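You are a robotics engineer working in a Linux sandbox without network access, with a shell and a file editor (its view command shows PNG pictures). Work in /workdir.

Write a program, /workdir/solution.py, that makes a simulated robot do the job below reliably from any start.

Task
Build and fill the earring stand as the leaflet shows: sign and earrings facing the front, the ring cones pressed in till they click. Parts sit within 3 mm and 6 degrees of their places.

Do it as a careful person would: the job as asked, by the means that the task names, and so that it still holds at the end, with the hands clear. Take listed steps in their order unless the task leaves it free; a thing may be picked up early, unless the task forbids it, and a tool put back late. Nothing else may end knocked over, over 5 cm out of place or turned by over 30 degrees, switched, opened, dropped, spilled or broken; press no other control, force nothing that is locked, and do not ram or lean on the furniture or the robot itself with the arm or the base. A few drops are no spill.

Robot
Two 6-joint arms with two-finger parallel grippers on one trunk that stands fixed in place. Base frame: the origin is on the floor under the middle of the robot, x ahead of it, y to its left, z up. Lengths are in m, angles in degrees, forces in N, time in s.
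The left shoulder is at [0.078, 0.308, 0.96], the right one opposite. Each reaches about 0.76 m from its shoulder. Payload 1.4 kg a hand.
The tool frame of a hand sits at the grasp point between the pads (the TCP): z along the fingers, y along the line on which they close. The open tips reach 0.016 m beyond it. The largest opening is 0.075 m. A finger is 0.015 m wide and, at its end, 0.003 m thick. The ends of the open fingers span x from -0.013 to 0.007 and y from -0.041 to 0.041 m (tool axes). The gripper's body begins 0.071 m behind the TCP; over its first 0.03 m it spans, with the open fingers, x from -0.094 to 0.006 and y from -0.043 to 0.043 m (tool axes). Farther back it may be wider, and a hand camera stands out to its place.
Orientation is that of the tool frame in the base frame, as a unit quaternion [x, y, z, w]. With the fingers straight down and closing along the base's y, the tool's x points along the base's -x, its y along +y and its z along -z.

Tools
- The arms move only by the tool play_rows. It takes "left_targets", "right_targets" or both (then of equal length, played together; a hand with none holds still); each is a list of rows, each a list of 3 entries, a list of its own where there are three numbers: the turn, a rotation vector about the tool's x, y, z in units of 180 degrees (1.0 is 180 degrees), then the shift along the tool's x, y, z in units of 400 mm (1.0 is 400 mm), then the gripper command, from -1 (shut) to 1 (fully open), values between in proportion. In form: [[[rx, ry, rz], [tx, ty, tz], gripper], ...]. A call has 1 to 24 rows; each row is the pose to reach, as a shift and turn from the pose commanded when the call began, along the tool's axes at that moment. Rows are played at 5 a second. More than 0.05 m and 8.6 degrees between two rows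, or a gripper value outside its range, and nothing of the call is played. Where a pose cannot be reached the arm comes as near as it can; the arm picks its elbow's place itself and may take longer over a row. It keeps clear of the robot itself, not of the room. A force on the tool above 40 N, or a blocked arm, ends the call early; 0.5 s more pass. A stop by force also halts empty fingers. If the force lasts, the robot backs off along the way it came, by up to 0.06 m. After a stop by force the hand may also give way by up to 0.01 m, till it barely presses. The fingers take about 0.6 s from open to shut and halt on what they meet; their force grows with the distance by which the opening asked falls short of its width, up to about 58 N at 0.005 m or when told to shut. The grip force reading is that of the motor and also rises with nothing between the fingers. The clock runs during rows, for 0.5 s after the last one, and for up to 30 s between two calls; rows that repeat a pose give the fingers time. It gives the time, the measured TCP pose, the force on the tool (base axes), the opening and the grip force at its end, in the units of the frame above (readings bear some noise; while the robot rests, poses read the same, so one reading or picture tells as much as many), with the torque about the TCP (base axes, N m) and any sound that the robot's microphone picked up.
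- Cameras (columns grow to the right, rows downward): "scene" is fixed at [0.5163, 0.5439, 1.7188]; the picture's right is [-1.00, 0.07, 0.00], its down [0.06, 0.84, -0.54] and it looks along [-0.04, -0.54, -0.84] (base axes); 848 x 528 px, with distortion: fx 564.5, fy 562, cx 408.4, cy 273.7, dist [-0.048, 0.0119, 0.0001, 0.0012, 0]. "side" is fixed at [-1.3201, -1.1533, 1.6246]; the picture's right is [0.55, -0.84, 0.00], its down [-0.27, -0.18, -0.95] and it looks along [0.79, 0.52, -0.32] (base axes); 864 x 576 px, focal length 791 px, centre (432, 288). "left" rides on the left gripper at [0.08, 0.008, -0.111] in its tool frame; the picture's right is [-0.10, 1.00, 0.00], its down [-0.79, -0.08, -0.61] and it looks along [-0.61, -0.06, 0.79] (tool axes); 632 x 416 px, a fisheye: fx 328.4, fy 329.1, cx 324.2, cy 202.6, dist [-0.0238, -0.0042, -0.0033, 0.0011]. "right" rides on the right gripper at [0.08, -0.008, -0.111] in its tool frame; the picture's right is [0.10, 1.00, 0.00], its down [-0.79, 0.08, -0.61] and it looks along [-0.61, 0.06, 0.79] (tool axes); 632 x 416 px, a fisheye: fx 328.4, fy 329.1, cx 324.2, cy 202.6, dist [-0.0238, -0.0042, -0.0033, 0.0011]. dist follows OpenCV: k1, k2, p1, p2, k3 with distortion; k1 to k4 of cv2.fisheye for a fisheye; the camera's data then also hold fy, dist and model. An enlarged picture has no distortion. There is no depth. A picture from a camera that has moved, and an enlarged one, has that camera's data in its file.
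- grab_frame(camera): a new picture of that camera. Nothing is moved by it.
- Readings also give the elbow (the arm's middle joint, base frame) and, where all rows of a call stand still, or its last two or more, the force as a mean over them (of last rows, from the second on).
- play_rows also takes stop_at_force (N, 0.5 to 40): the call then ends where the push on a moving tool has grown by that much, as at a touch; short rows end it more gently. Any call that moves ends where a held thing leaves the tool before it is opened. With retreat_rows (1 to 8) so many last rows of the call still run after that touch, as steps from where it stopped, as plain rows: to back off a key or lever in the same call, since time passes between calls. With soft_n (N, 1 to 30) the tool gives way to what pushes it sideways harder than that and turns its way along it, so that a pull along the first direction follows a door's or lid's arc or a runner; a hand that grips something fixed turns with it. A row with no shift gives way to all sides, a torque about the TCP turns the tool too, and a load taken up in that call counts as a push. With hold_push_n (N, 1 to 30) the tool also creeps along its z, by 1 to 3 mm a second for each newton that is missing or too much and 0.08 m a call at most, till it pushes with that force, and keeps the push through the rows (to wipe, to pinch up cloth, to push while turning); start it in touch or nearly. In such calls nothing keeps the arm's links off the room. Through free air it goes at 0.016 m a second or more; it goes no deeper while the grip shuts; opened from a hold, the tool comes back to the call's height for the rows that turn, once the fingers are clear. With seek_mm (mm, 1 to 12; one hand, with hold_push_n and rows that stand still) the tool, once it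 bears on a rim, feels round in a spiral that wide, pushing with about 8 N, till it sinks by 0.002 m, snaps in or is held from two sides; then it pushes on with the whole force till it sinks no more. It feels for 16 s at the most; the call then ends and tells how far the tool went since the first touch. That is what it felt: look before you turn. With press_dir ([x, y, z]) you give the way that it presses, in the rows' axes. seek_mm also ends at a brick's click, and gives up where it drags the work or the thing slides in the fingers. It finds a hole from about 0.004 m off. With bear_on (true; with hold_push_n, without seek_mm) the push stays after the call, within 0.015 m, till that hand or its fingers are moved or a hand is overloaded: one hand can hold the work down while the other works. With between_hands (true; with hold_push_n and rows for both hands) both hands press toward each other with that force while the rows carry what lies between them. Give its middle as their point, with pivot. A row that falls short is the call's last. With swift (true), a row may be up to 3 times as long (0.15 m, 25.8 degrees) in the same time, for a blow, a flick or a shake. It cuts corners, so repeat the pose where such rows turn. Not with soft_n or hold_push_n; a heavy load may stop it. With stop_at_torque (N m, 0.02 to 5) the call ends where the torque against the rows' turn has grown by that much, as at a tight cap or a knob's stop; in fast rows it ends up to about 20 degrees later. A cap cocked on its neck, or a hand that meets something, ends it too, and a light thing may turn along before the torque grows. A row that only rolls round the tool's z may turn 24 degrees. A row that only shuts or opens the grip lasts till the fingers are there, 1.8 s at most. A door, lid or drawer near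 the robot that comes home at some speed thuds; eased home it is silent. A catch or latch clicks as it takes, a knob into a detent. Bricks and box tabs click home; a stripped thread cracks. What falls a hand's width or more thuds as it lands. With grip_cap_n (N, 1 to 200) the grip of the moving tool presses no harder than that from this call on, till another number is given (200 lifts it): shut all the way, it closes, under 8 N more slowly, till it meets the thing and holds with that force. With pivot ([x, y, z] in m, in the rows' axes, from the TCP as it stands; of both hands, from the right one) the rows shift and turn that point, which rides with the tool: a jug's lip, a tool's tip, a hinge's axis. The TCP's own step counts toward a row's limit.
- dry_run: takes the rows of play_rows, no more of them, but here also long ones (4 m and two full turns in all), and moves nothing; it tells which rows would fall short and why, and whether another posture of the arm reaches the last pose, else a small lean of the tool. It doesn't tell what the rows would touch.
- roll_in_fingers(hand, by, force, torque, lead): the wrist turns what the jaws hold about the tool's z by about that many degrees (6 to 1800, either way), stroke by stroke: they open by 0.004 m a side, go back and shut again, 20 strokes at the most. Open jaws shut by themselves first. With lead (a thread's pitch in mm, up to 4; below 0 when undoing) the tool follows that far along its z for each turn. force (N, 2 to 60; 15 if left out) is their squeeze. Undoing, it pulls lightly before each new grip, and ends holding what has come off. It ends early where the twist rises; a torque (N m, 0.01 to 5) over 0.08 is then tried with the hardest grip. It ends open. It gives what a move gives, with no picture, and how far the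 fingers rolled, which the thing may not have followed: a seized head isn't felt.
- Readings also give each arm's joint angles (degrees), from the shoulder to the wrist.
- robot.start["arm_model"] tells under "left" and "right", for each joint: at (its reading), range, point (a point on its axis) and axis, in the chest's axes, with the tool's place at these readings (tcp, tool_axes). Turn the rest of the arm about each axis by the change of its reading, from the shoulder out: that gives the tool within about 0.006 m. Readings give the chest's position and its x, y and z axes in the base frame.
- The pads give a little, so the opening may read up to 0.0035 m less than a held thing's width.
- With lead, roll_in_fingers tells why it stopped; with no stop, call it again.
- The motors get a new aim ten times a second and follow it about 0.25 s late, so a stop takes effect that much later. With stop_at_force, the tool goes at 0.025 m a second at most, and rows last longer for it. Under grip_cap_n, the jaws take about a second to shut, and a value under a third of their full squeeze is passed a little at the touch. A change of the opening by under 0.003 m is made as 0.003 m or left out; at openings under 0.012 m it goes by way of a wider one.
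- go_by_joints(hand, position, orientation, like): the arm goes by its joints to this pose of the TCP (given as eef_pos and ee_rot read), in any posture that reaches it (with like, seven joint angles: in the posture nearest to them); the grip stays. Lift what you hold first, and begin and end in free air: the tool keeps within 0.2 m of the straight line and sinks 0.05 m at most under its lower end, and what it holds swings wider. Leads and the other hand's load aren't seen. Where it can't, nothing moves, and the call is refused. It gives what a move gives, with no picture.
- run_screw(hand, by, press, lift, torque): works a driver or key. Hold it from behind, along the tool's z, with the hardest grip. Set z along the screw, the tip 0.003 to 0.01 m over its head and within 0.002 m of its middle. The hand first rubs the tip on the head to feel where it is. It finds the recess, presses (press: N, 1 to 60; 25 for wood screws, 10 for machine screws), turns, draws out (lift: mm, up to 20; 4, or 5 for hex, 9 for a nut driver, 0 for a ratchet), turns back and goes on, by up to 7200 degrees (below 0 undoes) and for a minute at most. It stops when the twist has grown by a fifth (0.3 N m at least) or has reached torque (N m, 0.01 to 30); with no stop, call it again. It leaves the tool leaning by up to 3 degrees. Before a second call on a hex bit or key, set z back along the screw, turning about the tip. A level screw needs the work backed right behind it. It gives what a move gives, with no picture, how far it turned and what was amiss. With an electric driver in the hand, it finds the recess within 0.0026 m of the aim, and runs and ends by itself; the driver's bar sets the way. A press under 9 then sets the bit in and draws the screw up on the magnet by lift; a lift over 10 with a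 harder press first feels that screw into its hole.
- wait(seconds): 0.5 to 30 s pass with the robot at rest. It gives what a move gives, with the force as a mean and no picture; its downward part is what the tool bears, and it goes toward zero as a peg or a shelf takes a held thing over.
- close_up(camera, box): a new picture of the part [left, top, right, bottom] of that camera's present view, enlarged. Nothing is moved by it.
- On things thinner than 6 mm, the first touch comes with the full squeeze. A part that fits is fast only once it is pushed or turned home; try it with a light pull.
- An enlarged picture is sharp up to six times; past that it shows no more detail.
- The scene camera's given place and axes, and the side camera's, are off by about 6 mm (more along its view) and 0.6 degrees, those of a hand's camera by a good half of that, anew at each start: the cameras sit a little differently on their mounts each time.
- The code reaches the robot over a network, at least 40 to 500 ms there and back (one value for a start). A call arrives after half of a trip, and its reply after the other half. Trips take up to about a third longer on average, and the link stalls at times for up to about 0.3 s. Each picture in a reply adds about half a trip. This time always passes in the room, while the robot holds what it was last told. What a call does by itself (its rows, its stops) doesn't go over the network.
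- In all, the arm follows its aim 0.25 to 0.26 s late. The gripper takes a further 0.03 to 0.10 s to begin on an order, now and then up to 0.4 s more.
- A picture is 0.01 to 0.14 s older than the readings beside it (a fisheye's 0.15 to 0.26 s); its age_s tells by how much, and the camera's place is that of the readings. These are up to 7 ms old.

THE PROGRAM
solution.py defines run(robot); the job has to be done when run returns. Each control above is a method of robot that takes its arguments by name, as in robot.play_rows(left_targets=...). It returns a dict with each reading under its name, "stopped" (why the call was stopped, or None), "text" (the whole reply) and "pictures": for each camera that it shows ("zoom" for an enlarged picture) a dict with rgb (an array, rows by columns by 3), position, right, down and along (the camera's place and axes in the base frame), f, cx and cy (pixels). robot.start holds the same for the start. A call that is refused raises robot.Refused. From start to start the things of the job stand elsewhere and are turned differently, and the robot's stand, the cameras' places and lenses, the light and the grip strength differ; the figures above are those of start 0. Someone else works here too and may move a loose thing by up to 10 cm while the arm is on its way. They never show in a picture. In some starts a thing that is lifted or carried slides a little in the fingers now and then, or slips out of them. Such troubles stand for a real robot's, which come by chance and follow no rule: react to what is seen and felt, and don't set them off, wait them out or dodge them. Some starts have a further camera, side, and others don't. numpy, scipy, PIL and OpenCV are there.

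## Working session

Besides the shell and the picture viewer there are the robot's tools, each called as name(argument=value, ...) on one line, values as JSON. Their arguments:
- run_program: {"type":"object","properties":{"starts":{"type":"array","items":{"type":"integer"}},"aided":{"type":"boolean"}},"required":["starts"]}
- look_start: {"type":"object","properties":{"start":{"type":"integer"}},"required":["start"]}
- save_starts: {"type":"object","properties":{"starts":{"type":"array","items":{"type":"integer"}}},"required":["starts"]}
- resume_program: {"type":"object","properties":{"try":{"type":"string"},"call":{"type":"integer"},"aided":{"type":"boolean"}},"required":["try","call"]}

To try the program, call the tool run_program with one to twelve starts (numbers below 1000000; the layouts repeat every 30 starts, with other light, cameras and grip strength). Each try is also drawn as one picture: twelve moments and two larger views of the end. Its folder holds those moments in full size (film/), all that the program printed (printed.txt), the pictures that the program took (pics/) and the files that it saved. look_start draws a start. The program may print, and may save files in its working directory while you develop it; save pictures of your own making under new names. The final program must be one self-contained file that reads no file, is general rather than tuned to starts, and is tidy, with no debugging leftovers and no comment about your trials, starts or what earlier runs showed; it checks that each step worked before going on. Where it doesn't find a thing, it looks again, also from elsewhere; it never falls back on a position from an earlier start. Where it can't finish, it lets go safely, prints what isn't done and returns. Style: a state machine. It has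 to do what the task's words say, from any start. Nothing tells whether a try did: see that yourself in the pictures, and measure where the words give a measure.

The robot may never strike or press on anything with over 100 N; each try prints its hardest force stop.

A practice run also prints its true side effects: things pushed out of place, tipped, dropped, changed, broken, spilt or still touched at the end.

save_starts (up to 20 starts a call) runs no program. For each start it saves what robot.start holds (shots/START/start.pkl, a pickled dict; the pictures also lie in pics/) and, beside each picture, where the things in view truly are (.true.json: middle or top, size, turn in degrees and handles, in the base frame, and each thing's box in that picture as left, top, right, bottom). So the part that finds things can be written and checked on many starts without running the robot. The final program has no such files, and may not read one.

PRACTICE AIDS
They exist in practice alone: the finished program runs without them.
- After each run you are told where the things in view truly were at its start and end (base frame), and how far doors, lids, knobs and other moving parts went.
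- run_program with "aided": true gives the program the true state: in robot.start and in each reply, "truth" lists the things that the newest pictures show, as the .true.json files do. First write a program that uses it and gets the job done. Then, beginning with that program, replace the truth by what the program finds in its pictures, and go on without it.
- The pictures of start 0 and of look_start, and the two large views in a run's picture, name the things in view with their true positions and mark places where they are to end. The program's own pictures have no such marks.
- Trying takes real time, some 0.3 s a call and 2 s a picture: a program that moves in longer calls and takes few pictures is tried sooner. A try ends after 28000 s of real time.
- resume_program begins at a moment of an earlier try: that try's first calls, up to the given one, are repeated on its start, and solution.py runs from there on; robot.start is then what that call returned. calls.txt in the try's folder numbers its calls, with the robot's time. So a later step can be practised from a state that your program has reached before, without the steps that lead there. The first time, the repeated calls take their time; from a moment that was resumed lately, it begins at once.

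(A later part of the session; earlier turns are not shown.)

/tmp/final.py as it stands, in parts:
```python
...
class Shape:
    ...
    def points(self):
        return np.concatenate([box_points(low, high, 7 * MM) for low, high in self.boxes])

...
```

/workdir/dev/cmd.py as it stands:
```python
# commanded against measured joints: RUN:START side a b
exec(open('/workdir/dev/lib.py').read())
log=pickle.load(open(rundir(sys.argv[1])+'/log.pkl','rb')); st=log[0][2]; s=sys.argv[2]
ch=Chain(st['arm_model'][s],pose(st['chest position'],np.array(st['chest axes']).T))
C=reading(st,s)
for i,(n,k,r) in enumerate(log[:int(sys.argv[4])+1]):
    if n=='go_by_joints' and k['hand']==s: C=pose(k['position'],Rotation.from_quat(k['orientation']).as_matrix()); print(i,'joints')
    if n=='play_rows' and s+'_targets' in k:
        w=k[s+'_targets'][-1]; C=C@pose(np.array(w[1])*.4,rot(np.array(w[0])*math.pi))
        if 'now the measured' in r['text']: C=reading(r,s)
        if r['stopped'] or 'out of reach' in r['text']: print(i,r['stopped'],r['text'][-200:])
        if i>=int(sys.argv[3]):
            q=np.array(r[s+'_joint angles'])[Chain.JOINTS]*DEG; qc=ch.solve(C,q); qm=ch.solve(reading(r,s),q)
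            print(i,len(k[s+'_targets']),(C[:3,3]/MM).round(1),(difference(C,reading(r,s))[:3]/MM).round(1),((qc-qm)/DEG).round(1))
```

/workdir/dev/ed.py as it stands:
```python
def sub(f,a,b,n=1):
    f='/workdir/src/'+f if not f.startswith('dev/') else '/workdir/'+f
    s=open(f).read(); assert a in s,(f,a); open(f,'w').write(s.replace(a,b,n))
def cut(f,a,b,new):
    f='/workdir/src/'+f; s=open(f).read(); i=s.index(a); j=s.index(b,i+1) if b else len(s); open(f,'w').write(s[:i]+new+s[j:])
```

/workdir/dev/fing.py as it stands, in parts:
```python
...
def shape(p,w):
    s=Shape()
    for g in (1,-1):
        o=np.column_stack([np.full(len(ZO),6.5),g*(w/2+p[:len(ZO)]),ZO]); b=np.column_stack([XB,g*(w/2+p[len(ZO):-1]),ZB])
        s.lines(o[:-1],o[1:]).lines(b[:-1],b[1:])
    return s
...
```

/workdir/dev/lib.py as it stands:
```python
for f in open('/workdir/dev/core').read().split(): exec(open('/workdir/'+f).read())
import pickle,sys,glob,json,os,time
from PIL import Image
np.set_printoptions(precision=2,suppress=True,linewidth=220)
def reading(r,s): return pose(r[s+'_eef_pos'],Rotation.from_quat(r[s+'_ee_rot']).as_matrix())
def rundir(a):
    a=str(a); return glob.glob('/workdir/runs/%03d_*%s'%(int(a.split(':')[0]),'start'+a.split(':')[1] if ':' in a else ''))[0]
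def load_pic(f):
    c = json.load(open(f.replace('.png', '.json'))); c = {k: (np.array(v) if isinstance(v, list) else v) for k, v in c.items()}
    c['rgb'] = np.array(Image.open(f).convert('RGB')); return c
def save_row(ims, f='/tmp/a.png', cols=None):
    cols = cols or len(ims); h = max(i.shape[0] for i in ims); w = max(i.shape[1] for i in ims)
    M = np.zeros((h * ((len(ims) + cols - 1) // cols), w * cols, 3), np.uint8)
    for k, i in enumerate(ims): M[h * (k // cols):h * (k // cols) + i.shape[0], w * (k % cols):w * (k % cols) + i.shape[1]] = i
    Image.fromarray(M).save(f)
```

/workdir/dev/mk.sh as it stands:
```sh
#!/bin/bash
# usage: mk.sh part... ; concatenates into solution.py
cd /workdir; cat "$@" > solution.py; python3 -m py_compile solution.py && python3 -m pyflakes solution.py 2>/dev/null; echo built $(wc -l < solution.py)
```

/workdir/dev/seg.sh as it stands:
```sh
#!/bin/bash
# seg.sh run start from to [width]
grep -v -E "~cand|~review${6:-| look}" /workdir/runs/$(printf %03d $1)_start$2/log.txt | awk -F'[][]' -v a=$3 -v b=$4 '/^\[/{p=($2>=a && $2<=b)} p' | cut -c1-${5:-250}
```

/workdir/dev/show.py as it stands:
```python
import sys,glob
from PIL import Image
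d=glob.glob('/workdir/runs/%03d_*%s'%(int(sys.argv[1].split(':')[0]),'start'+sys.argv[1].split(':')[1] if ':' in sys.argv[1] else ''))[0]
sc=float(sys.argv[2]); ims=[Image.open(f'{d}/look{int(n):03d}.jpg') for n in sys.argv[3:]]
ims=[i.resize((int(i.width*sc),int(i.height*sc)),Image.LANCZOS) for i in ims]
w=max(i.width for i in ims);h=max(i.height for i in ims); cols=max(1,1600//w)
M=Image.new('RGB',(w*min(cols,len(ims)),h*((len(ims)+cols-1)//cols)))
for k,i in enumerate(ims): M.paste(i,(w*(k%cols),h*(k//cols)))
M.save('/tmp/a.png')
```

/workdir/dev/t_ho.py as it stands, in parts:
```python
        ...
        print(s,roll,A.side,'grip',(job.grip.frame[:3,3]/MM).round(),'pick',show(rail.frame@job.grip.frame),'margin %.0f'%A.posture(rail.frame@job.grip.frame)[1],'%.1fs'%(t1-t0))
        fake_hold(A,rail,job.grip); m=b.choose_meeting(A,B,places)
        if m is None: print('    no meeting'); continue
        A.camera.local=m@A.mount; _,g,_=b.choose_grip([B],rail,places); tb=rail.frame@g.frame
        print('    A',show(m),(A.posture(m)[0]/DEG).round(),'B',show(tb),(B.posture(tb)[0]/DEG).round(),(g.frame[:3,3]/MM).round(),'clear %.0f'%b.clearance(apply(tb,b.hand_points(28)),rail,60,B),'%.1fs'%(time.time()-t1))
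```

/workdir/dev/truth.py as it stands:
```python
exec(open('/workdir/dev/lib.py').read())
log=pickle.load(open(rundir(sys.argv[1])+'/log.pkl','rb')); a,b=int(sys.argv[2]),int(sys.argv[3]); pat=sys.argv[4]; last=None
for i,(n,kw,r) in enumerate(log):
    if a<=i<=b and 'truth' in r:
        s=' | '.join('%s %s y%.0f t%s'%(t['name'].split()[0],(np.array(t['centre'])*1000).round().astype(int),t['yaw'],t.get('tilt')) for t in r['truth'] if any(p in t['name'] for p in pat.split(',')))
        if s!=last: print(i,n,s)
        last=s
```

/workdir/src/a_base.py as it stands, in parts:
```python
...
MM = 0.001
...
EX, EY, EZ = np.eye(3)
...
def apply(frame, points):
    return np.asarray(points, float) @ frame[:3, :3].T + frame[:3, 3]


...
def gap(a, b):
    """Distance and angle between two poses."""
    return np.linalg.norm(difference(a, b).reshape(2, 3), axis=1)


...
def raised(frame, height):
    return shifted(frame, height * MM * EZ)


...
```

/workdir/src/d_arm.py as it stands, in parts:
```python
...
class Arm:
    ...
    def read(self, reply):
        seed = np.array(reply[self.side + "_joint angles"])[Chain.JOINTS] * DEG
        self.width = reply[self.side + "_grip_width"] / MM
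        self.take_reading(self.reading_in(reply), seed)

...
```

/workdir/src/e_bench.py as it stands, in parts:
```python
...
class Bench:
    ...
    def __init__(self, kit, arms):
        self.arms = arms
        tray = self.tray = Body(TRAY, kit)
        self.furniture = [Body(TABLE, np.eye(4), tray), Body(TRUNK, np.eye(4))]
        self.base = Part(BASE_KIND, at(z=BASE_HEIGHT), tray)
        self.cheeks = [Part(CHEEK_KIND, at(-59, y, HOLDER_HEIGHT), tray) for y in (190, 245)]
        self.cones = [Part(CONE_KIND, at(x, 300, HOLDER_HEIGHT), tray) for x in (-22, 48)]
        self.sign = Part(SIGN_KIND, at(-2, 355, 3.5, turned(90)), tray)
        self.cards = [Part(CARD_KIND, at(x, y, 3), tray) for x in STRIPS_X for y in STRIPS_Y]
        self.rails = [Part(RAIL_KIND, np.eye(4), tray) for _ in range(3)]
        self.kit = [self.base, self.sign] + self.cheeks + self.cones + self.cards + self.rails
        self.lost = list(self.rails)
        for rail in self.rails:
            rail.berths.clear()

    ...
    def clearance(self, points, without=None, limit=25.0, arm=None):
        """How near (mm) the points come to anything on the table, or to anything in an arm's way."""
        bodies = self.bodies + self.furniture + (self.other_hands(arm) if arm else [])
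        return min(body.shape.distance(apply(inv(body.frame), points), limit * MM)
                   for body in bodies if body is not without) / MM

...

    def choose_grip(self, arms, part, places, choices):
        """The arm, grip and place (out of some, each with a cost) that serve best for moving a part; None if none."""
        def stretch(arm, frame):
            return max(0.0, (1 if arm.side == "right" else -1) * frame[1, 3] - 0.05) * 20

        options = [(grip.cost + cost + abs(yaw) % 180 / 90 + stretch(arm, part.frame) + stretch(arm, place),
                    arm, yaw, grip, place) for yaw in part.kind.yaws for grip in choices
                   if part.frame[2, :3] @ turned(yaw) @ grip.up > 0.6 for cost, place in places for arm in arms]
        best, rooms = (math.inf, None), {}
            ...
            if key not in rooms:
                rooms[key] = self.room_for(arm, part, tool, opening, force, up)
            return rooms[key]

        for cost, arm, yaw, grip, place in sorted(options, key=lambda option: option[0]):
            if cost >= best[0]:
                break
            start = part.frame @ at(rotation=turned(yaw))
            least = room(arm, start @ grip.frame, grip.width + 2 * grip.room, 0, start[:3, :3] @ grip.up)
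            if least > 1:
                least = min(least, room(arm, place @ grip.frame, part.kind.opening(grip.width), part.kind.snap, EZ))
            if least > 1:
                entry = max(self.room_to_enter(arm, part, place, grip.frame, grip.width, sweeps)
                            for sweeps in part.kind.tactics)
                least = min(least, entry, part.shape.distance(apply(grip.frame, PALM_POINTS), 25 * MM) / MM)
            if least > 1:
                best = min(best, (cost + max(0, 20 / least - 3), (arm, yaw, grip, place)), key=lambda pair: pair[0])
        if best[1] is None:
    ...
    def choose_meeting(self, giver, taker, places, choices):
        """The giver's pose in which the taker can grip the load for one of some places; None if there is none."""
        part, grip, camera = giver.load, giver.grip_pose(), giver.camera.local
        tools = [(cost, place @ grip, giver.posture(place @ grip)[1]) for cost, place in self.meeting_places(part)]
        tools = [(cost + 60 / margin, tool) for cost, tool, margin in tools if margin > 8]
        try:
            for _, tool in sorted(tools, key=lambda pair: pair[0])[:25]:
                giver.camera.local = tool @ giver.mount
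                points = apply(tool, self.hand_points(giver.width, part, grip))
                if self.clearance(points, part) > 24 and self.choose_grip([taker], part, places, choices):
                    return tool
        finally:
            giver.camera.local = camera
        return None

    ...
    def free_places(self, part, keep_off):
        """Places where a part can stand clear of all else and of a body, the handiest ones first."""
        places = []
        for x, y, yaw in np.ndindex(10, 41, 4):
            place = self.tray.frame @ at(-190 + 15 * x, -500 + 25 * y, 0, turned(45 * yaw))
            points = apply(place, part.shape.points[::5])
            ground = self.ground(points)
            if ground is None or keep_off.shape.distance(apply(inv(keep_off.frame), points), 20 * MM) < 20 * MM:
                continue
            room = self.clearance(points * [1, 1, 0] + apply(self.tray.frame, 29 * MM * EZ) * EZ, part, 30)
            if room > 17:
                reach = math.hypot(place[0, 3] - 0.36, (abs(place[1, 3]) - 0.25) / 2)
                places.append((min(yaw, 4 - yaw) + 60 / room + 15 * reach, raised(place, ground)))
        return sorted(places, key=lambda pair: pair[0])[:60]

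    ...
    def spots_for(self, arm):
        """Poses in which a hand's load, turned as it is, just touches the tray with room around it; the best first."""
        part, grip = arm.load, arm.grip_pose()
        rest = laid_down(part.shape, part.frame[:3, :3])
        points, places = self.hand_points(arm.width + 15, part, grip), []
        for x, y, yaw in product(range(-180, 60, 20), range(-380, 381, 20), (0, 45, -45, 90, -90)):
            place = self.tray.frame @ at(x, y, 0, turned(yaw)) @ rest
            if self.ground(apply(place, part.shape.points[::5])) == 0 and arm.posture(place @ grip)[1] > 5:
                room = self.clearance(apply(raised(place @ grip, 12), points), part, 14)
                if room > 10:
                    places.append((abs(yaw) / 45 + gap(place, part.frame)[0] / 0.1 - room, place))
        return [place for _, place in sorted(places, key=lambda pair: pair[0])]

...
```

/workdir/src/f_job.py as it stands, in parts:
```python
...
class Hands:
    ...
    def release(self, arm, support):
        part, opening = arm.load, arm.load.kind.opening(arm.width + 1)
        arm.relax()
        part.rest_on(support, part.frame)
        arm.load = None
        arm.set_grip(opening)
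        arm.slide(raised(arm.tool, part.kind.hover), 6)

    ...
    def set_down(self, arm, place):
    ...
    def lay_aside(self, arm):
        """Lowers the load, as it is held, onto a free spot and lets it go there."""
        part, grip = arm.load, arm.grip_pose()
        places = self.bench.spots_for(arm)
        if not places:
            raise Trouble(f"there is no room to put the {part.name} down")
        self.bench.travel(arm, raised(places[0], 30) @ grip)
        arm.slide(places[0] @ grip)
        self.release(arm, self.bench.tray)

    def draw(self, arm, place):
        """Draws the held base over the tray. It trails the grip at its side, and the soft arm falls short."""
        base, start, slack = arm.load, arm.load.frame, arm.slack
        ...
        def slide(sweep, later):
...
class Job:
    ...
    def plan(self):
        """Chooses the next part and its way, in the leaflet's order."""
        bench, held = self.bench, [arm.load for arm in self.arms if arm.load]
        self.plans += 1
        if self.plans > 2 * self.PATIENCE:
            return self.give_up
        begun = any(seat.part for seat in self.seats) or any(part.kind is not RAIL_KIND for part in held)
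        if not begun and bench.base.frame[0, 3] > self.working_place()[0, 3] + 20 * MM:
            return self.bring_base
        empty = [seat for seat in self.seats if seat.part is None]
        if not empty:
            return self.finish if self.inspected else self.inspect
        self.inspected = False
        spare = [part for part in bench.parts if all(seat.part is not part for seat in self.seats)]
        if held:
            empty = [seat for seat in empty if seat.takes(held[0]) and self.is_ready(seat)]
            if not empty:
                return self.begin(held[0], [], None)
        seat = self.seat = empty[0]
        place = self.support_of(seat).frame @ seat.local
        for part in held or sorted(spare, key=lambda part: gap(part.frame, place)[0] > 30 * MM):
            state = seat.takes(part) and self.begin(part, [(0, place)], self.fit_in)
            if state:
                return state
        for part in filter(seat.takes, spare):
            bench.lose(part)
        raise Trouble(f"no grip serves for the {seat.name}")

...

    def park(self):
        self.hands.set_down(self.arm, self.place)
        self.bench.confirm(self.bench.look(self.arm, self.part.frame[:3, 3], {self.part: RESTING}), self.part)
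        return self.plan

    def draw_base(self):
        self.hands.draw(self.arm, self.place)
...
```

View /workdir/runs/036_start229/film.png

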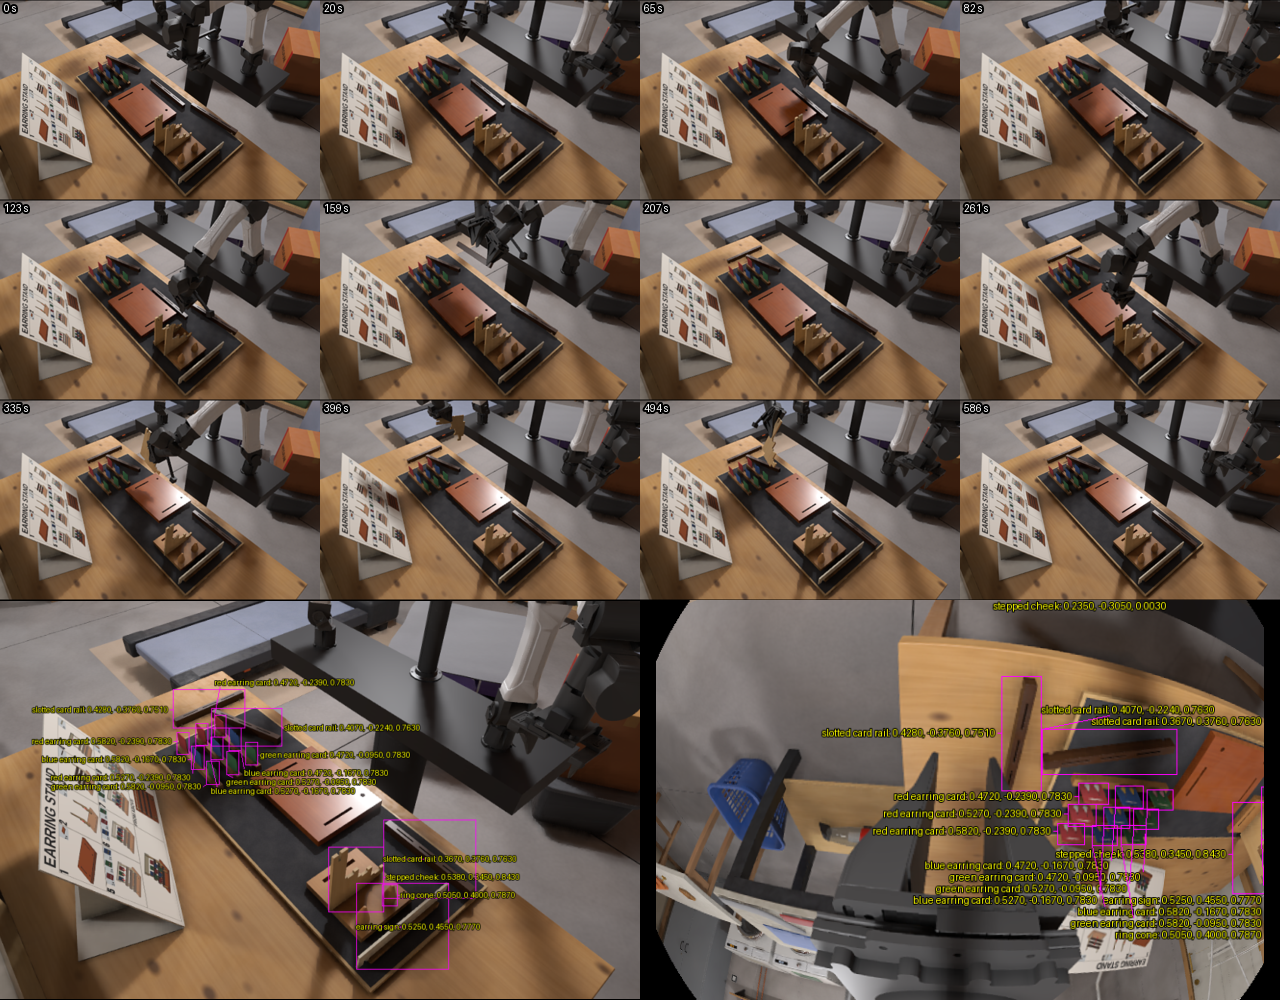

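```bash
cd /workdir; dev/seg.sh 36 229 170 263 200 NONE | grep -v "~review" | cut -c1-200; python3 dev/truth.py 36:229 225 263 cheek | head -30;  dev/seg.sh 36 230 93 125 200 NONE | grep -v "~review" | cut -c1-200
```

```text
[171]      look042 r 0.77/769 cam 1.2 0.1 tray 0.78/274 moved 4.9 0.6 0.6s
[171]    hover [ 1.3 -2.9  3.1] [-0.2  0.5  0.2]
[174]      look043 r 0.78/780 cam 0.9 0.2 tray 0.81/264 moved 1.1 0.4 0.2s
[174]    hover [ 0.3  0.4 -1.1] [-0.  -0.3 -0.6]
[176]    grip 5.4 [-1.  -0.5  1.6] [ 0.2 -0.5  0.2]
[182]      look044 r 0.76/942 cam 1.0 0.2 cheek 0.79/218 moved 0.8 0.3 0.2s
[182]    TROUBLE the cheek sits badly in the hand [0. 0. 0.] [0. 0. 0.]
[187]      look045 r 0.72/885 cam 0.6 0.1  0.2s
[189]      look046 r 0.73/586 cam 0.6 0.1  0.1s
[192]      look047 l 0.68/699 cam 0.4 0.1  0.2s
[194]      look048 l 0.70/600 cam 0.5 0.1  0.1s
[197]    TROUBLE the left hand cannot take the cheek over [0. 0. 0.] [0. 0. 0.]
[202]      look049 r 0.72/886 cam 0.2 0.1  0.1s
[204]      look050 r 0.75/587 cam 0.4 0.1  0.1s
[207]      look051 l 0.70/703 cam 0.7 0.1  0.2s
[209]      look052 l 0.71/603 cam 0.4 0.0  0.1s
[213]      look053 r 0.71/637 cam 1.6 0.3  0.2s
[215]      look054 r 0.76/842 cam 1.7 0.2  0.1s
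[217]      look055 r 0.71/681 cam 2.1 0.3  0.1s
[220]      look056 l 0.68/814 cam 2.7 0.3  0.2s
[222]      look057 l 0.69/761 cam 1.3 0.4  0.2s
[224]      look058 l 0.69/559 cam 3.7 0.7  0.1s
[227]    TROUBLE the left hand cannot take the cheek over [0. 0. 0.] [0. 0. 0.]
[232]      look059 r 0.72/890 cam 0.7 0.1  0.2s
[234]      look060 r 0.75/588 cam 0.4 0.1  0.2s
[237]      look061 l 0.70/700 cam 0.2 0.1  0.1s
[239]      look062 l 0.72/606 cam 0.4 0.0  0.1s
[243]      look063 r 0.71/632 cam 0.4 0.2  0.1s
[245]      look064 r 0.75/842 cam 0.5 0.1  0.1s
[247]      look065 r 0.72/676 cam 0.3 0.1  0.2s
[250]      look066 l 0.68/815 cam 0.8 0.1  0.2s
[252]      look067 l 0.69/760 cam 0.4 0.1  0.2s
[254]      look068 l 0.70/562 cam 0.3 0.2  0.1s
[263] END ['right cheek', 'left cheek', 'top rail', 'middle rail', 'sign']
225 play_rows stepped [ 260 -465  963] y90 t60 | stepped [538 345 843] y-90 t0
226 play_rows stepped [428 -59 972] y170 t31 | stepped [538 345 843] y-90 t0
227 play_rows stepped [380   0 949] y180 t39 | stepped [538 345 843] y-90 t0
229 play_rows stepped [377  -1 946] y-180 t38 | stepped [538 345 843] y-90 t0
230 play_rows stepped [349   5 909] y103 t66 | stepped [538 345 843] y-90 t0
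231 play_rows stepped [331 -11 924] y90 t70 | stepped [538 345 843] y-90 t0
233 play_rows stepped [ 322 -251  922] y90 t79 | stepped [538 345 843] y-90 t0
235 play_rows stepped [ 260 -464  963] y90 t60 | stepped [538 345 843] y-90 t0
241 play_rows stepped [453  31 952] y90 t43 | stepped [538 345 843] y-90 t0
242 play_rows stepped [435  68 947] y90 t41 | stepped [538 345 843] y-90 t0
244 play_rows stepped [ 414 -130  933] y90 t65 | stepped [538 345 843] y-90 t0
246 play_rows stepped [ 415 -330  934] y90 t66 | stepped [538 345 843] y-90 t0
247 grab_frame stepped [ 414 -330  934] y90 t66 | stepped [538 345 843] y-90 t0
248 play_rows stepped [ 261 -465  963] y90 t60 | stepped [538 345 843] y-90 t0
249 play_rows stepped [ 261 -465  962] y90 t60 | stepped [538 345 843] y-90 t0
252 grab_frame stepped [ 260 -465  962] y90 t60 | stepped [538 345 843] y-90 t0
258 play_rows stepped [ 471 -162  885] y90 t61 | stepped [538 345 843] y-90 t0
259 play_rows stepped [ 472 -162  855] y90 t60 | stepped [538 345 843] y-90 t0
261 play_rows stepped [ 143 -144  323] y91 t89 | stepped [538 345 843] y-90 t0
262 play_rows stepped [ 235 -305    3] y20 t90 | stepped [538 345 843] y-90 t0
[93]    grip 15.2 [-0.5  1.  -0.1] [ 0.2 -0.3  0.1]
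[99]      look027 r 0.70/674 cam 1.9 0.1 rail 0.79/231 moved 1.4 0.2 0.6s
[102]      look028 r 0.72/469 cam 12.2 1.0 rail 0.81/76 moved 0.2 0.1 0.1s
[104]      look029 r 0.67/399 cam 3.4 0.3 rail 0.81/75 moved 0.1 0.1 0.3s
[104]    hover [10.2 -3.3 15.1] [-0.8 -2.2  0.3]
[104]    TROUBLE the right hand does not get to its place [0. 0. 0.] [0. 0. 0.]
[109]      look030 r 0.70/742 cam 0.6 0.0  0.1s
[111]      look031 r 0.71/537 cam 0.4 0.1  0.1s
[114]      look032 l 0.71/627 cam 0.5 0.1  0.1s
[116]      look033 l 0.75/430 cam 0.3 0.2  0.1s
[119]      look034 r 0.72/453 cam 1.2 0.2 rail 0.81/75 moved 0.2 0.1 0.3s
[121]      look035 r 0.66/398 cam 0.8 0.2 rail 0.82/75 moved 0.1 0.1 0.4s
[121]    hover [ 7.6 -5.2 14.7] [-1.  -1.9 -0.3]
[121]    TROUBLE the right hand does not get to its place [0. 0. 0.] [0. 0. 0.]
```

```bash
cd /workdir; python3 dev/cmd.py 36:230 right 99 105; python3 dev/truth.py 36:230 99 105 rail; python3 dev/show.py 36:230 1 28 29
```

```text
100 24 [ 450.3 -547.9  865.2] [ 1.  -1.1  1.3] [-0.1  0.1 -0.3 -0.  -0.2  0.1]
101 8 [ 415.6 -598.2  817.4] [ 0.9 -0.3 -2.5] [-0.1  0.5  0.  -0.6 -0.3  0.1]
103 19 [ 408.5 -606.1  772.9] [ -6.    5.  -15.8] [ 0.1  1.6  0.6 -0.4  0.8 -0. ]
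99 close_up slotted [374   7 938] y-91 t39 | slotted [ 351 -349  763] y90 t0 | slotted [ 430 -502  763] y98 t6
100 play_rows slotted [ 468 -539  850] y-172 t3 | slotted [ 351 -349  763] y90 t0 | slotted [ 430 -502  763] y98 t6
101 play_rows slotted [ 435 -590  805] y-180 t1 | slotted [ 351 -349  763] y90 t0 | slotted [ 430 -502  763] y98 t6
103 play_rows slotted [ 436 -603  775] y-180 t2 | slotted [ 351 -349  763] y90 t0 | slotted [ 430 -502  763] y98 t6
```

View /tmp/a.png

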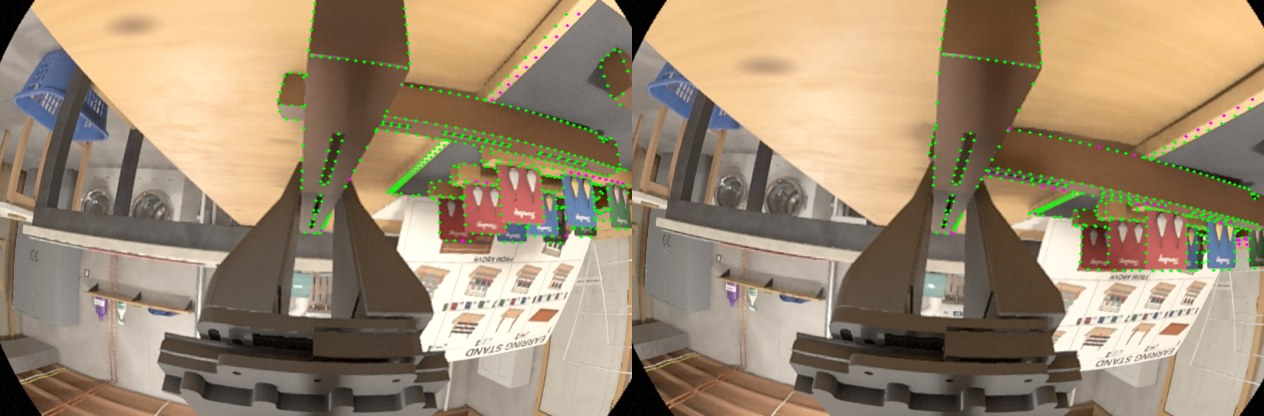

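```bash
cd /workdir; cat > /tmp/e.py <<'E'
exec(open('/workdir/dev/ed.py').read())
sub('e_bench.py','''            room = self.clearance(points * [1, 1, 0] + apply(self.tray.frame, 29 * MM * EZ) * EZ, part, 30)
            if room > 17:''','''            room = self.clearance(points * [1, 1, 0] + raised(place, ground + 29)[2, 3] * EZ, part, 30)
            if room > 17 and all(gap(place, other)[0] > 60 * MM for other in self.shunned):''')
sub('e_bench.py','''        self.lost = list(self.rails)
''','''        self.lost, self.shunned = list(self.rails), []
''')
sub('f_job.py','''    def park(self):
        self.hands.set_down(self.arm, self.place)
''','''    def park(self):
        """Sets a part down; a place where that does not work is shunned from then on."""
        self.bench.shunned.append(self.place)
        self.hands.set_down(self.arm, self.place)
        self.bench.shunned.pop()
''')
sub('e_bench.py','''def choose_grip(self, arms, part, places, choices):''','''def choose_grip(self, arms, part, places, choices, reserve=0.0):''')
sub('e_bench.py','''0, start[:3, :3] @ grip.up)
''','''0, start[:3, :3] @ grip.up) - reserve
''')
sub('e_bench.py','''key=lambda pair: pair[0])[:25]:''','''key=lambda pair: pair[0])[:100]:''')
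sub('e_bench.py','''self.choose_grip([taker], part, places, choices):''','''self.choose_grip([taker], part, places, choices, reserve=5):''')
sub('f_job.py','''self.plans > 2 * self.PATIENCE''','''self.plans > 3 * self.PATIENCE''')
E
python3 /tmp/e.py; awk 'length>120' src/e_bench.py
python3 dev/t_regrip.py "left cheek" 2,19 37,50,60 & python3 dev/t_regrip.py "right cheek" 5,19 30,37,50,60; wait; python3 dev/t_regrip.py "sign" 2,5 -37,-25,25,37 & python3 dev/t_regrip.py "top rail" 2,5 -37,-25,25,37; wait
```

```text
2 37.0 hand_overl | A [380. 12. 918.] z[-0. -0.98 -0.19] B [380. -59. 960.] z[ 0. 0.94 -0.34] g[129. 0. 85.] m23/20 clear 44 | self 162 self 176 | hand_overr | A [380. -59. 960.] z[ 0. 0.94 -0.34] B [380. 6. 911.] z[-0. -0.67 -0.74] g[64. 0. 36.] m20/16 clear 24 | self 75 self 71 | fit_inl 10s
5 30.0 hand_overr | A [380. -11. 919.] z[ 0. 1. -0.03] B [380. 59. 960.] z[-0. -0.94 -0.34] g[129. 0. 85.] m19/20 clear 43 | self 179 self 196 | hand_overl | A [380. 59. 960.] z[-0. -0.94 -0.34] B [380. -6. 911.] z[ 0. 0.67 -0.74] g[64. 0. 36.] m20/16 clear 24 | self 75 self 71 | fit_inr 11s
2 50.0 hand_overl | A [380. 24. 924.] z[-0. -0.95 -0.31] B [380. -59. 939.] z[ 0. 1. -0.] g[129. 0. 85.] m22/11 clear 47 | self 184 self 192 | hand_overr | A [380. -59. 960.] z[ 0. 0.94 -0.34] B [380. 6. 911.] z[-0. -0.67 -0.74] g[64. 0. 36.] m20/16 clear 24 | self 75 self 71 | fit_inl 12s
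5 37.0 hand_overr | A [380. -22. 924.] z[ 0. 0.97 -0.26] B [380. 59. 939.] z[-0. -0.97 -0.26] g[129. 0. 85.] m22/20 clear 45 | self 164 self 189 | hand_overl | A [377. 59. 959.] z[ 0.2 -0.82 -0.54] B [394. -6. 913.] z[ 0.25 0.67 -0.7 ] g[64. 0. 36.] m22/20 clear 13 | self 54 self 56 | fit_inr 15s
2 60.0 hand_overl | A [380. 26. 923.] z[-0. -0.99 -0.14] B [380. -59. 939.] z[ 0. 1. -0.] g[129. 0. 85.] m19/11 clear 51 | self 201 self 212 | hand_overr | A [380. -59. 960.] z[ 0. 0.94 -0.34] B [380. 6. 911.] z[-0. -0.67 -0.74] g[64. 0. 36.] m20/16 clear 24 | self 75 self 71 | fit_inl 11s
5 50.0 hand_overr | A [380. 46. 924.] z[ 0. 1. -0.03] B [380. 129. 939.] z[-0. -0.97 -0.26] g[129. 0. 85.] m22/13 clear 50 | self 178 self 218 | hand_overl | A [377. 59. 959.] z[ 0.2 -0.82 -0.54] B [394. -6. 913.] z[ 0.25 0.67 -0.7 ] g[64. 0. 36.] m22/20 clear 13 | self 54 self 56 | fit_inr 14s
19 37.0 hand_overl | A [380. 12. 918.] z[-0. -0.98 -0.19] B [380. -59. 960.] z[ 0. 0.94 -0.34] g[129. 0. 85.] m23/20 clear 44 | self 162 self 176 | hand_overr | A [380. -59. 960.] z[ 0. 0.94 -0.34] B [380. 6. 911.] z[-0. -0.67 -0.74] g[64. 0. 36.] m20/16 clear 24 | self 75 self 71 | fit_inl 10s
5 60.0 hand_overr | !!! no meeting 5s
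19 30.0 fit_inl 0s
19 50.0 hand_overl | A [380. 24. 924.] z[-0. -0.95 -0.31] B [380. -59. 939.] z[ 0. 1. -0.] g[129. 0. 85.] m22/11 clear 47 | self 184 self 192 | hand_overr | A [380. -59. 959.] z[ 0. 0.94 -0.34] B [380. 6. 911.] z[-0. -0.67 -0.74] g[64. 0. 36.] m20/16 clear 24 | self 75 self 71 | fit_inl 11s
19 37.0 hand_overl | A [380. 12. 918.] z[-0. -0.98 -0.19] B [380. -59. 960.] z[ 0. 0.94 -0.34] g[129. 0. 85.] m23/20 clear 44 | self 162 self 176 | hand_overr | A [380. -59. 960.] z[ 0. 0.94 -0.34] B [380. 6. 911.] z[-0. -0.67 -0.74] g[64. 0. 36.] m20/16 clear 24 | self 75 self 71 | fit_inl 11s
19 60.0 hand_overl | A [380. 26. 923.] z[-0. -0.99 -0.14] B [380. -59. 939.] z[ 0. 1. -0.] g[129. 0. 85.] m19/11 clear 51 | self 201 self 212 | hand_overr | A [380. -59. 960.] z[ 0. 0.94 -0.34] B [380. 6. 911.] z[-0. -0.67 -0.74] g[64. 0. 36.] m20/16 clear 24 | self 75 self 71 | fit_inl 10s
19 50.0 hand_overl | A [380. 24. 924.] z[-0. -0.95 -0.31] B [380. -59. 939.] z[ 0. 1. -0.] g[129. 0. 85.] m22/11 clear 47 | self 184 self 192 | hand_overr | A [380. -59. 959.] z[ 0. 0.94 -0.34] B [380. 6. 911.] z[-0. -0.67 -0.74] g[64. 0. 36.] m20/16 clear 24 | self 75 self 71 | fit_inl 12s
19 60.0 hand_overl | A [380. 26. 923.] z[-0. -0.99 -0.14] B [380. -59. 939.] z[ 0. 1. -0.] g[129. 0. 85.] m19/11 clear 51 | self 201 self 212 | hand_overr | A [380. -59. 960.] z[ 0. 0.94 -0.34] B [380. 6. 911.] z[-0. -0.67 -0.74] g[64. 0. 36.] m20/16 clear 24 | self 75 self 71 | fit_inl 11s
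2 -37.0 parkl 0s
2 -25.0 fit_inl 0s
2 25.0 fit_inl 0s
2 37.0 parkl 0s
5 -37.0 parkl 1s
5 -25.0 parkl 1s
5 25.0 parkl 1s
5 37.0 hand_overl | A [380. 26. 968.] z[ 0. -0.97 -0.22] B [380. -40. 960.] z[ 0. 0.34 -0.94] g[ 0. -40. 21.] m22/11 clear 9 | self 49 self 60 | fit_inr 5s
2 -37.0 hand_overl | A [365. 39. 968.] z[ 0.61 -0.33 -0.72] B [372. -70. 959.] z[ 0.37 0.82 -0.44] g[ 0. -70. 33.] m20/25 clear 22 | self 51 self 24 | hand_overr | A [376. -70. 961.] z[ 0.2 0.82 -0.54] B [375. 45. 964.] z[ 0.19 -0.83 -0.53] g[ 0. 45. 36.] m22/22 clear 60 | self 134 self 124 | fit_inl 18s
2 -25.0 hand_overl | A [364. 41. 969.] z[ 0.55 -0.52 -0.66] B [372. -70. 959.] z[ 0.49 0.64 -0.59] g[ 0. -70. 33.] m22/24 clear 10 | self 61 self 35 | hand_overr | A [372. -70. 959.] z[ 0.49 0.64 -0.59] B [370. 45. 962.] z[ 0.36 -0.83 -0.43] g[ 0. 45. 36.] m24/25 clear 58 | self 111 self 102 | fit_inl 17s
2 25.0 hand_overl | A [364. 49. 969.] z[ 0.1 -0.99 -0.12] B [372. -50. 959.] z[ 0.49 0.64 -0.59] g[ 0. -50. 33.] m24/24 clear 60 | self 127 self 135 | hand_overr | A [372. -50. 959.] z[ 0.49 0.64 -0.59] B [370. 45. 962.] z[ 0.36 -0.83 -0.43] g[ 0. 45. 36.] m24/25 clear 39 | self 92 self 82 | fit_inl 16s
2 37.0 hand_overl | A [380. 40. 989.] z[ 0. -0.96 -0.29] B [380. -51. 944.] z[-0. 0.87 -0.5 ] g[ 0. -50. 33.] m20/19 clear 60 | self 140 self 155 | hand_overr | A [372. -50. 959.] z[ 0.49 0.64 -0.59] B [370. 45. 962.] z[ 0.36 -0.83 -0.43] g[ 0. 45. 36.] m24/25 clear 39 | self 92 self 82 | fit_inl 15s
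5 -37.0 hand_overl | A [365. 39. 968.] z[ 0.61 -0.33 -0.72] B [372. -70. 959.] z[ 0.37 0.82 -0.44] g[ 0. -70. 33.] m20/25 clear 22 | self 51 self 24 | hand_overr | A [376. -70. 961.] z[ 0.2 0.82 -0.54] B [375. 45. 964.] z[ 0.19 -0.83 -0.53] g[ 0. 45. 36.] m22/22 clear 60 | self 134 self 124 | fit_inl 18s
5 -25.0 hand_overl | A [364. 41. 969.] z[ 0.55 -0.52 -0.66] B [372. -70. 959.] z[ 0.49 0.64 -0.59] g[ 0. -70. 33.] m22/24 clear 10 | self 61 self 35 | hand_overr | A [372. -70. 959.] z[ 0.49 0.64 -0.59] B [370. 45. 962.] z[ 0.36 -0.83 -0.43] g[ 0. 45. 36.] m24/25 clear 58 | self 111 self 102 | fit_inl 18s
5 25.0 hand_overl | A [364. 49. 969.] z[ 0.1 -0.99 -0.12] B [372. -50. 959.] z[ 0.49 0.64 -0.59] g[ 0. -50. 33.] m24/24 clear 60 | self 127 self 135 | hand_overr | A [372. -50. 959.] z[ 0.49 0.64 -0.59] B [370. 45. 962.] z[ 0.36 -0.83 -0.43] g[ 0. 45. 36.] m24/25 clear 39 | self 92 self 82 | fit_inl 16s
5 37.0 hand_overl | A [380. 40. 989.] z[ 0. -0.96 -0.29] B [380. -51. 944.] z[ 0. 0.87 -0.5 ] g[ 0. -50. 33.] m20/19 clear 60 | self 140 self 155 | hand_overr | A [372. -50. 959.] z[ 0.49 0.64 -0.59] B [370. 45. 962.] z[ 0.36 -0.83 -0.43] g[ 0. 45. 36.] m24/25 clear 39 | self 92 self 82 | fit_inl 14s
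```

```bash
cd /workdir; cat > /tmp/e.py <<'E'
exec(open('/workdir/dev/ed.py').read())
sub('e_bench.py','''                room = self.clearance(apply(raised(place @ grip, 12), points), part, 14)
                if room > 10:
                    places.append((abs(yaw) / 45 + gap(place, part.frame)[0] / 0.1 - room, place))''','''                if self.clearance(apply(raised(place @ grip, 12), points), part, 14) > 10:
                    shadow = apply(place, part.shape.points[::5]) * [1, 1, 0] + raised(self.tray.frame, 50)[2, 3] * EZ
                    room = self.clearance(shadow, part, 50)
                    places.append((abs(yaw) / 45 + gap(place, part.frame)[0] / 0.1 - room / 3, place))''')
sub('f_job.py','''        arm.slide(places[0] @ grip)
        self.release(arm, self.bench.tray)
''','''        arm.slide(places[0] @ grip)
        self.release(arm, self.bench.tray)
        with suppress(Trouble):
            arm.slide(raised(arm.tool, 50), 6)
''')
E
python3 /tmp/e.py; awk 'length>120' src/e_bench.py
sed -i 's/m=b.choose_meeting(A,B,places)/m=b.choose_meeting(A,B,places,RAIL_KIND.grips)/; s/b.choose_grip(\[B\],rail,places)/b.choose_grip([B],rail,places,RAIL_KIND.grips)/' dev/t_ho.py; python3 dev/t_ho.py;  dev/mk.sh $(cat dev/core) src/dev.py dev/e18.py
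```

```text
10 90 left grip [-12. -70.  11.] pick [294. 282. 760.] z[ 0.   -0.17 -0.98] margin 26 1.8s
    A [323. -42. 954.] z[ 0.53 -0.78 -0.34] [ 60.   3. 148. -41.  94. -85.] B [382.  -2. 959.] z[ 0.01  0.47 -0.88] [35. 31. 72. 60. 68. -3.] [ 0.  0. 21.] clear 40 2.3s
10 -90 left grip [-12. -70.  11.] pick [294. 422. 760.] z[-0.    0.17 -0.98] margin 24 1.8s
    A [323. -42. 954.] z[ 0.53 -0.78 -0.34] [ 60.   3. 148. -41.  94. -85.] B [382.  -2. 959.] z[ 0.01  0.47 -0.88] [35. 31. 72. 60. 68. -3.] [ 0.  0. 21.] clear 40 2.2s
18 90 right grip [-12.  70.  11.] pick [ 413. -473.  760.] z[ 0.17 -0.03 -0.98] margin 16 5.2s
    A [323.  42. 954.] z[ 0.78  0.53 -0.34] [ 54.   2. 149. -40. 108.  93.] B [382.   2. 959.] z[ 0.01 -0.47 -0.88] [35. 31. 72. 60. 68. -3.] [ 0.  0. 21.] clear 17 4.4s
18 -90 right grip [-12. -70.  11.] pick [ 413. -473.  760.] z[ 0.17 -0.03 -0.98] margin 16 5.4s
    A [422. -57. 954.] z[ 0.53  0.78 -0.34] [ 30.   3. 148. -39.  66. -95.] B [354.  31. 959.] z[ 0.14 -0.56 -0.81] [ 33.  12. 100.  40.  67.  -1.] [ 0. 40. 21.] clear 39 3.5s
21 90 right grip [-12. -70.  11.] pick [ 335. -432.  760.] z[ 0.17  0.02 -0.98] margin 22 3.3s
    A [329. -70. 954.] z[ 0.93  0.17 -0.34] [ 66.   0. 147. -24. 141. -60.] B [343.   0. 959.] z[-0.26 -0.64 -0.72] [ 34.  27.  81.  61.  47. -44.] [ 0.  0. 21.] clear 21 3.3s
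21 -90 right grip [-12.  70.  11.] pick [ 335. -432.  760.] z[ 0.17  0.02 -0.98] margin 22 3.2s
    A [310. -11. 954.] z[ 0.17  0.93 -0.34] [ 26.   6. 141. -26.  41.  62.] B [380.   3. 959.] z[ 0.64 -0.26 -0.72] [ 45.   7. 111.  20. 105.  46.] [ 0.  0. 21.] clear 12 2.0s
29 90 right grip [-12.  70.  11.] pick [ 363. -430.  760.] z[ 0.17  0.01 -0.98] margin 20 3.5s
    A [310. -11. 954.] z[ 0.17  0.93 -0.34] [ 26.   6. 141. -26.  41.  62.] B [380.   3. 959.] z[ 0.64 -0.26 -0.72] [ 45.   7. 111.  21. 105.  46.] [ 0.  0. 21.] clear 12 2.1s
29 -90 right grip [-12. -70.  11.] pick [ 363. -430.  760.] z[ 0.17  0.01 -0.98] margin 20 3.5s
    A [329. -70. 954.] z[ 0.93  0.17 -0.34] [ 66.  -0. 147. -24. 141. -60.] B [343.   0. 959.] z[-0.26 -0.64 -0.72] [ 34.  27.  81.  61.  47. -44.] [ 0.  0. 21.] clear 21 3.4s
built 2201
```

```bash
cd /workdir; cat > /tmp/e.py <<'E'
exec(open('/workdir/dev/ed.py').read())
sub('e_bench.py','''for _, tool in sorted(tools, key=lambda pair: pair[0])[:100]:''','''for reserve, (_, tool) in product((12, 3), sorted(tools, key=lambda pair: pair[0])[:80]):''')
sub('e_bench.py','''choices, reserve=5):''','''choices, reserve):''')
E
python3 /tmp/e.py; awk 'length>120' src/e_bench.py; python3 dev/t_ho.py & python3 dev/t_regrip.py "right cheek" 5 30,37,50;  python3 dev/t_regrip.py "sign" 5 -25,37; wait;  dev/mk.sh $(cat dev/core) src/dev.py dev/e18.py
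```

```text
5 30.0 hand_overr | A [380. -11. 919.] z[ 0. 1. -0.03] B [380. 59. 960.] z[-0. -0.94 -0.34] g[129. 0. 85.] m19/20 clear 43 | self 179 self 196 | hand_overl | A [380. 59. 960.] z[-0. -0.94 -0.34] B [380. -6. 911.] z[ 0. 0.67 -0.74] g[64. 0. 36.] m20/16 clear 24 | self 75 self 71 | fit_inr 19s
5 37.0 hand_overr | A [380. -22. 924.] z[ 0. 0.97 -0.26] B [380. 59. 939.] z[-0. -0.97 -0.26] g[129. 0. 85.] m22/20 clear 45 | self 164 self 189 | hand_overl | A [377. 59. 959.] z[ 0.2 -0.82 -0.54] B [394. -6. 913.] z[ 0.25 0.67 -0.7 ] g[64. 0. 36.] m22/20 clear 13 | self 54 self 56 | fit_inr 21s
5 50.0 hand_overr | A [380. -24. 924.] z[ 0. 1. -0.03] B [380. 59. 939.] z[-0. -0.97 -0.26] g[129. 0. 85.] m17/20 clear 50 | self 190 self 218 | hand_overl | A [377. 59. 959.] z[ 0.2 -0.82 -0.54] B [394. -6. 913.] z[ 0.25 0.67 -0.7 ] g[64. 0. 36.] m22/20 clear 13 | self 54 self 56 | fit_inr 20s
10 90 left grip [-12. -70.  11.] pick [294. 282. 760.] z[ 0.   -0.17 -0.98] margin 26 1.9s
    A [323. -42. 954.] z[ 0.53 -0.78 -0.34] [ 60.   3. 148. -41.  94. -85.] B [382.  -2. 959.] z[ 0.01  0.47 -0.88] [35. 31. 72. 60. 68. -3.] [ 0.  0. 21.] clear 40 3.0s
10 -90 left grip [-12. -70.  11.] pick [294. 422. 760.] z[-0.    0.17 -0.98] margin 24 1.8s
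    A [323. -42. 954.] z[ 0.53 -0.78 -0.34] [ 60.   3. 148. -41.  94. -85.] B [382.  -2. 959.] z[ 0.01  0.47 -0.88] [35. 31. 72. 60. 68. -3.] [ 0.  0. 21.] clear 40 2.8s
18 90 right grip [-12.  70.  11.] pick [ 413. -473.  760.] z[ 0.17 -0.03 -0.98] margin 16 5.0s
    A [270. -11. 954.] z[ 0.17  0.93 -0.34] [ 30.  -2. 149. -29.  44.  65.] B [320.   3. 959.] z[ 0.5  -0.3  -0.81] [ 48.   3. 112.  31. 100.  50.] [ 0. 20. 21.] clear 4 8.2s
18 -90 right grip [-12. -70.  11.] pick [ 413. -473.  760.] z[ 0.17 -0.03 -0.98] margin 16 5.4s
    A [422. -57. 954.] z[ 0.53  0.78 -0.34] [ 30.   3. 148. -39.  66. -95.] B [354.  31. 959.] z[ 0.14 -0.56 -0.81] [ 33.  12. 100.  40.  67.  -1.] [ 0. 40. 21.] clear 39 3.8s
21 90 right grip [-12. -70.  11.] pick [ 335. -432.  760.] z[ 0.17  0.02 -0.98] margin 22 3.3s
    A [382. -57. 954.] z[ 0.53  0.78 -0.34] [ 35.  -4. 155. -40.  71. -94.] B [328.  17. 959.] z[ 0.01 -0.47 -0.88] [38. 18. 90. 53. 69. -0.] [ 0. 20. 21.] clear 27 9.3s
21 -90 right grip [-12.  70.  11.] pick [ 335. -432.  760.] z[ 0.17  0.02 -0.98] margin 22 3.3s
    A [310. -11. 954.] z[ 0.17  0.93 -0.34] [ 26.   6. 141. -26.  41.  62.] B [380.   3. 959.] z[ 0.64 -0.26 -0.72] [ 45.   7. 111.  20. 105.  46.] [ 0.  0. 21.] clear 12 3.3s
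29 90 right grip [-12.  70.  11.] pick [ 363. -430.  760.] z[ 0.17  0.01 -0.98] margin 20 3.5s
    A [310. -11. 954.] z[ 0.17  0.93 -0.34] [ 26.   6. 141. -26.  41.  62.] B [380.   3. 959.] z[ 0.64 -0.26 -0.72] [ 45.   7. 111.  21. 105.  46.] [ 0.  0. 21.] clear 12 3.2s
29 -90 right grip [-12. -70.  11.] pick [ 363. -430.  760.] z[ 0.17  0.01 -0.98] margin 20 3.5s
    A [382. -57. 954.] z[ 0.53  0.78 -0.34] [ 35.  -4. 155. -40.  71. -94.] B [328.  17. 959.] z[ 0.01 -0.47 -0.88] [38. 18. 90. 53. 69. -0.] [ 0. 20. 21.] clear 27 10.7s
5 -25.0 hand_overl | A [364. 41. 969.] z[ 0.55 -0.52 -0.66] B [372. -70. 959.] z[ 0.49 0.64 -0.59] g[ 0. -70. 33.] m22/24 clear 10 | self 61 self 35 | hand_overr | A [372. -70. 959.] z[ 0.49 0.64 -0.59] B [370. 45. 962.] z[ 0.36 -0.83 -0.43] g[ 0. 45. 36.] m24/25 clear 58 | self 111 self 102 | fit_inl 26s
5 37.0 hand_overl | A [380. 40. 989.] z[ 0. -0.96 -0.29] B [380. -51. 944.] z[ 0. 0.87 -0.5 ] g[ 0. -50. 33.] m20/19 clear 60 | self 140 self 155 | hand_overr | A [372. -50. 959.] z[ 0.49 0.64 -0.59] B [370. 45. 962.] z[ 0.36 -0.83 -0.43] g[ 0. 45. 36.] m24/25 clear 39 | self 92 self 82 | fit_inl 41s
built 2201
```

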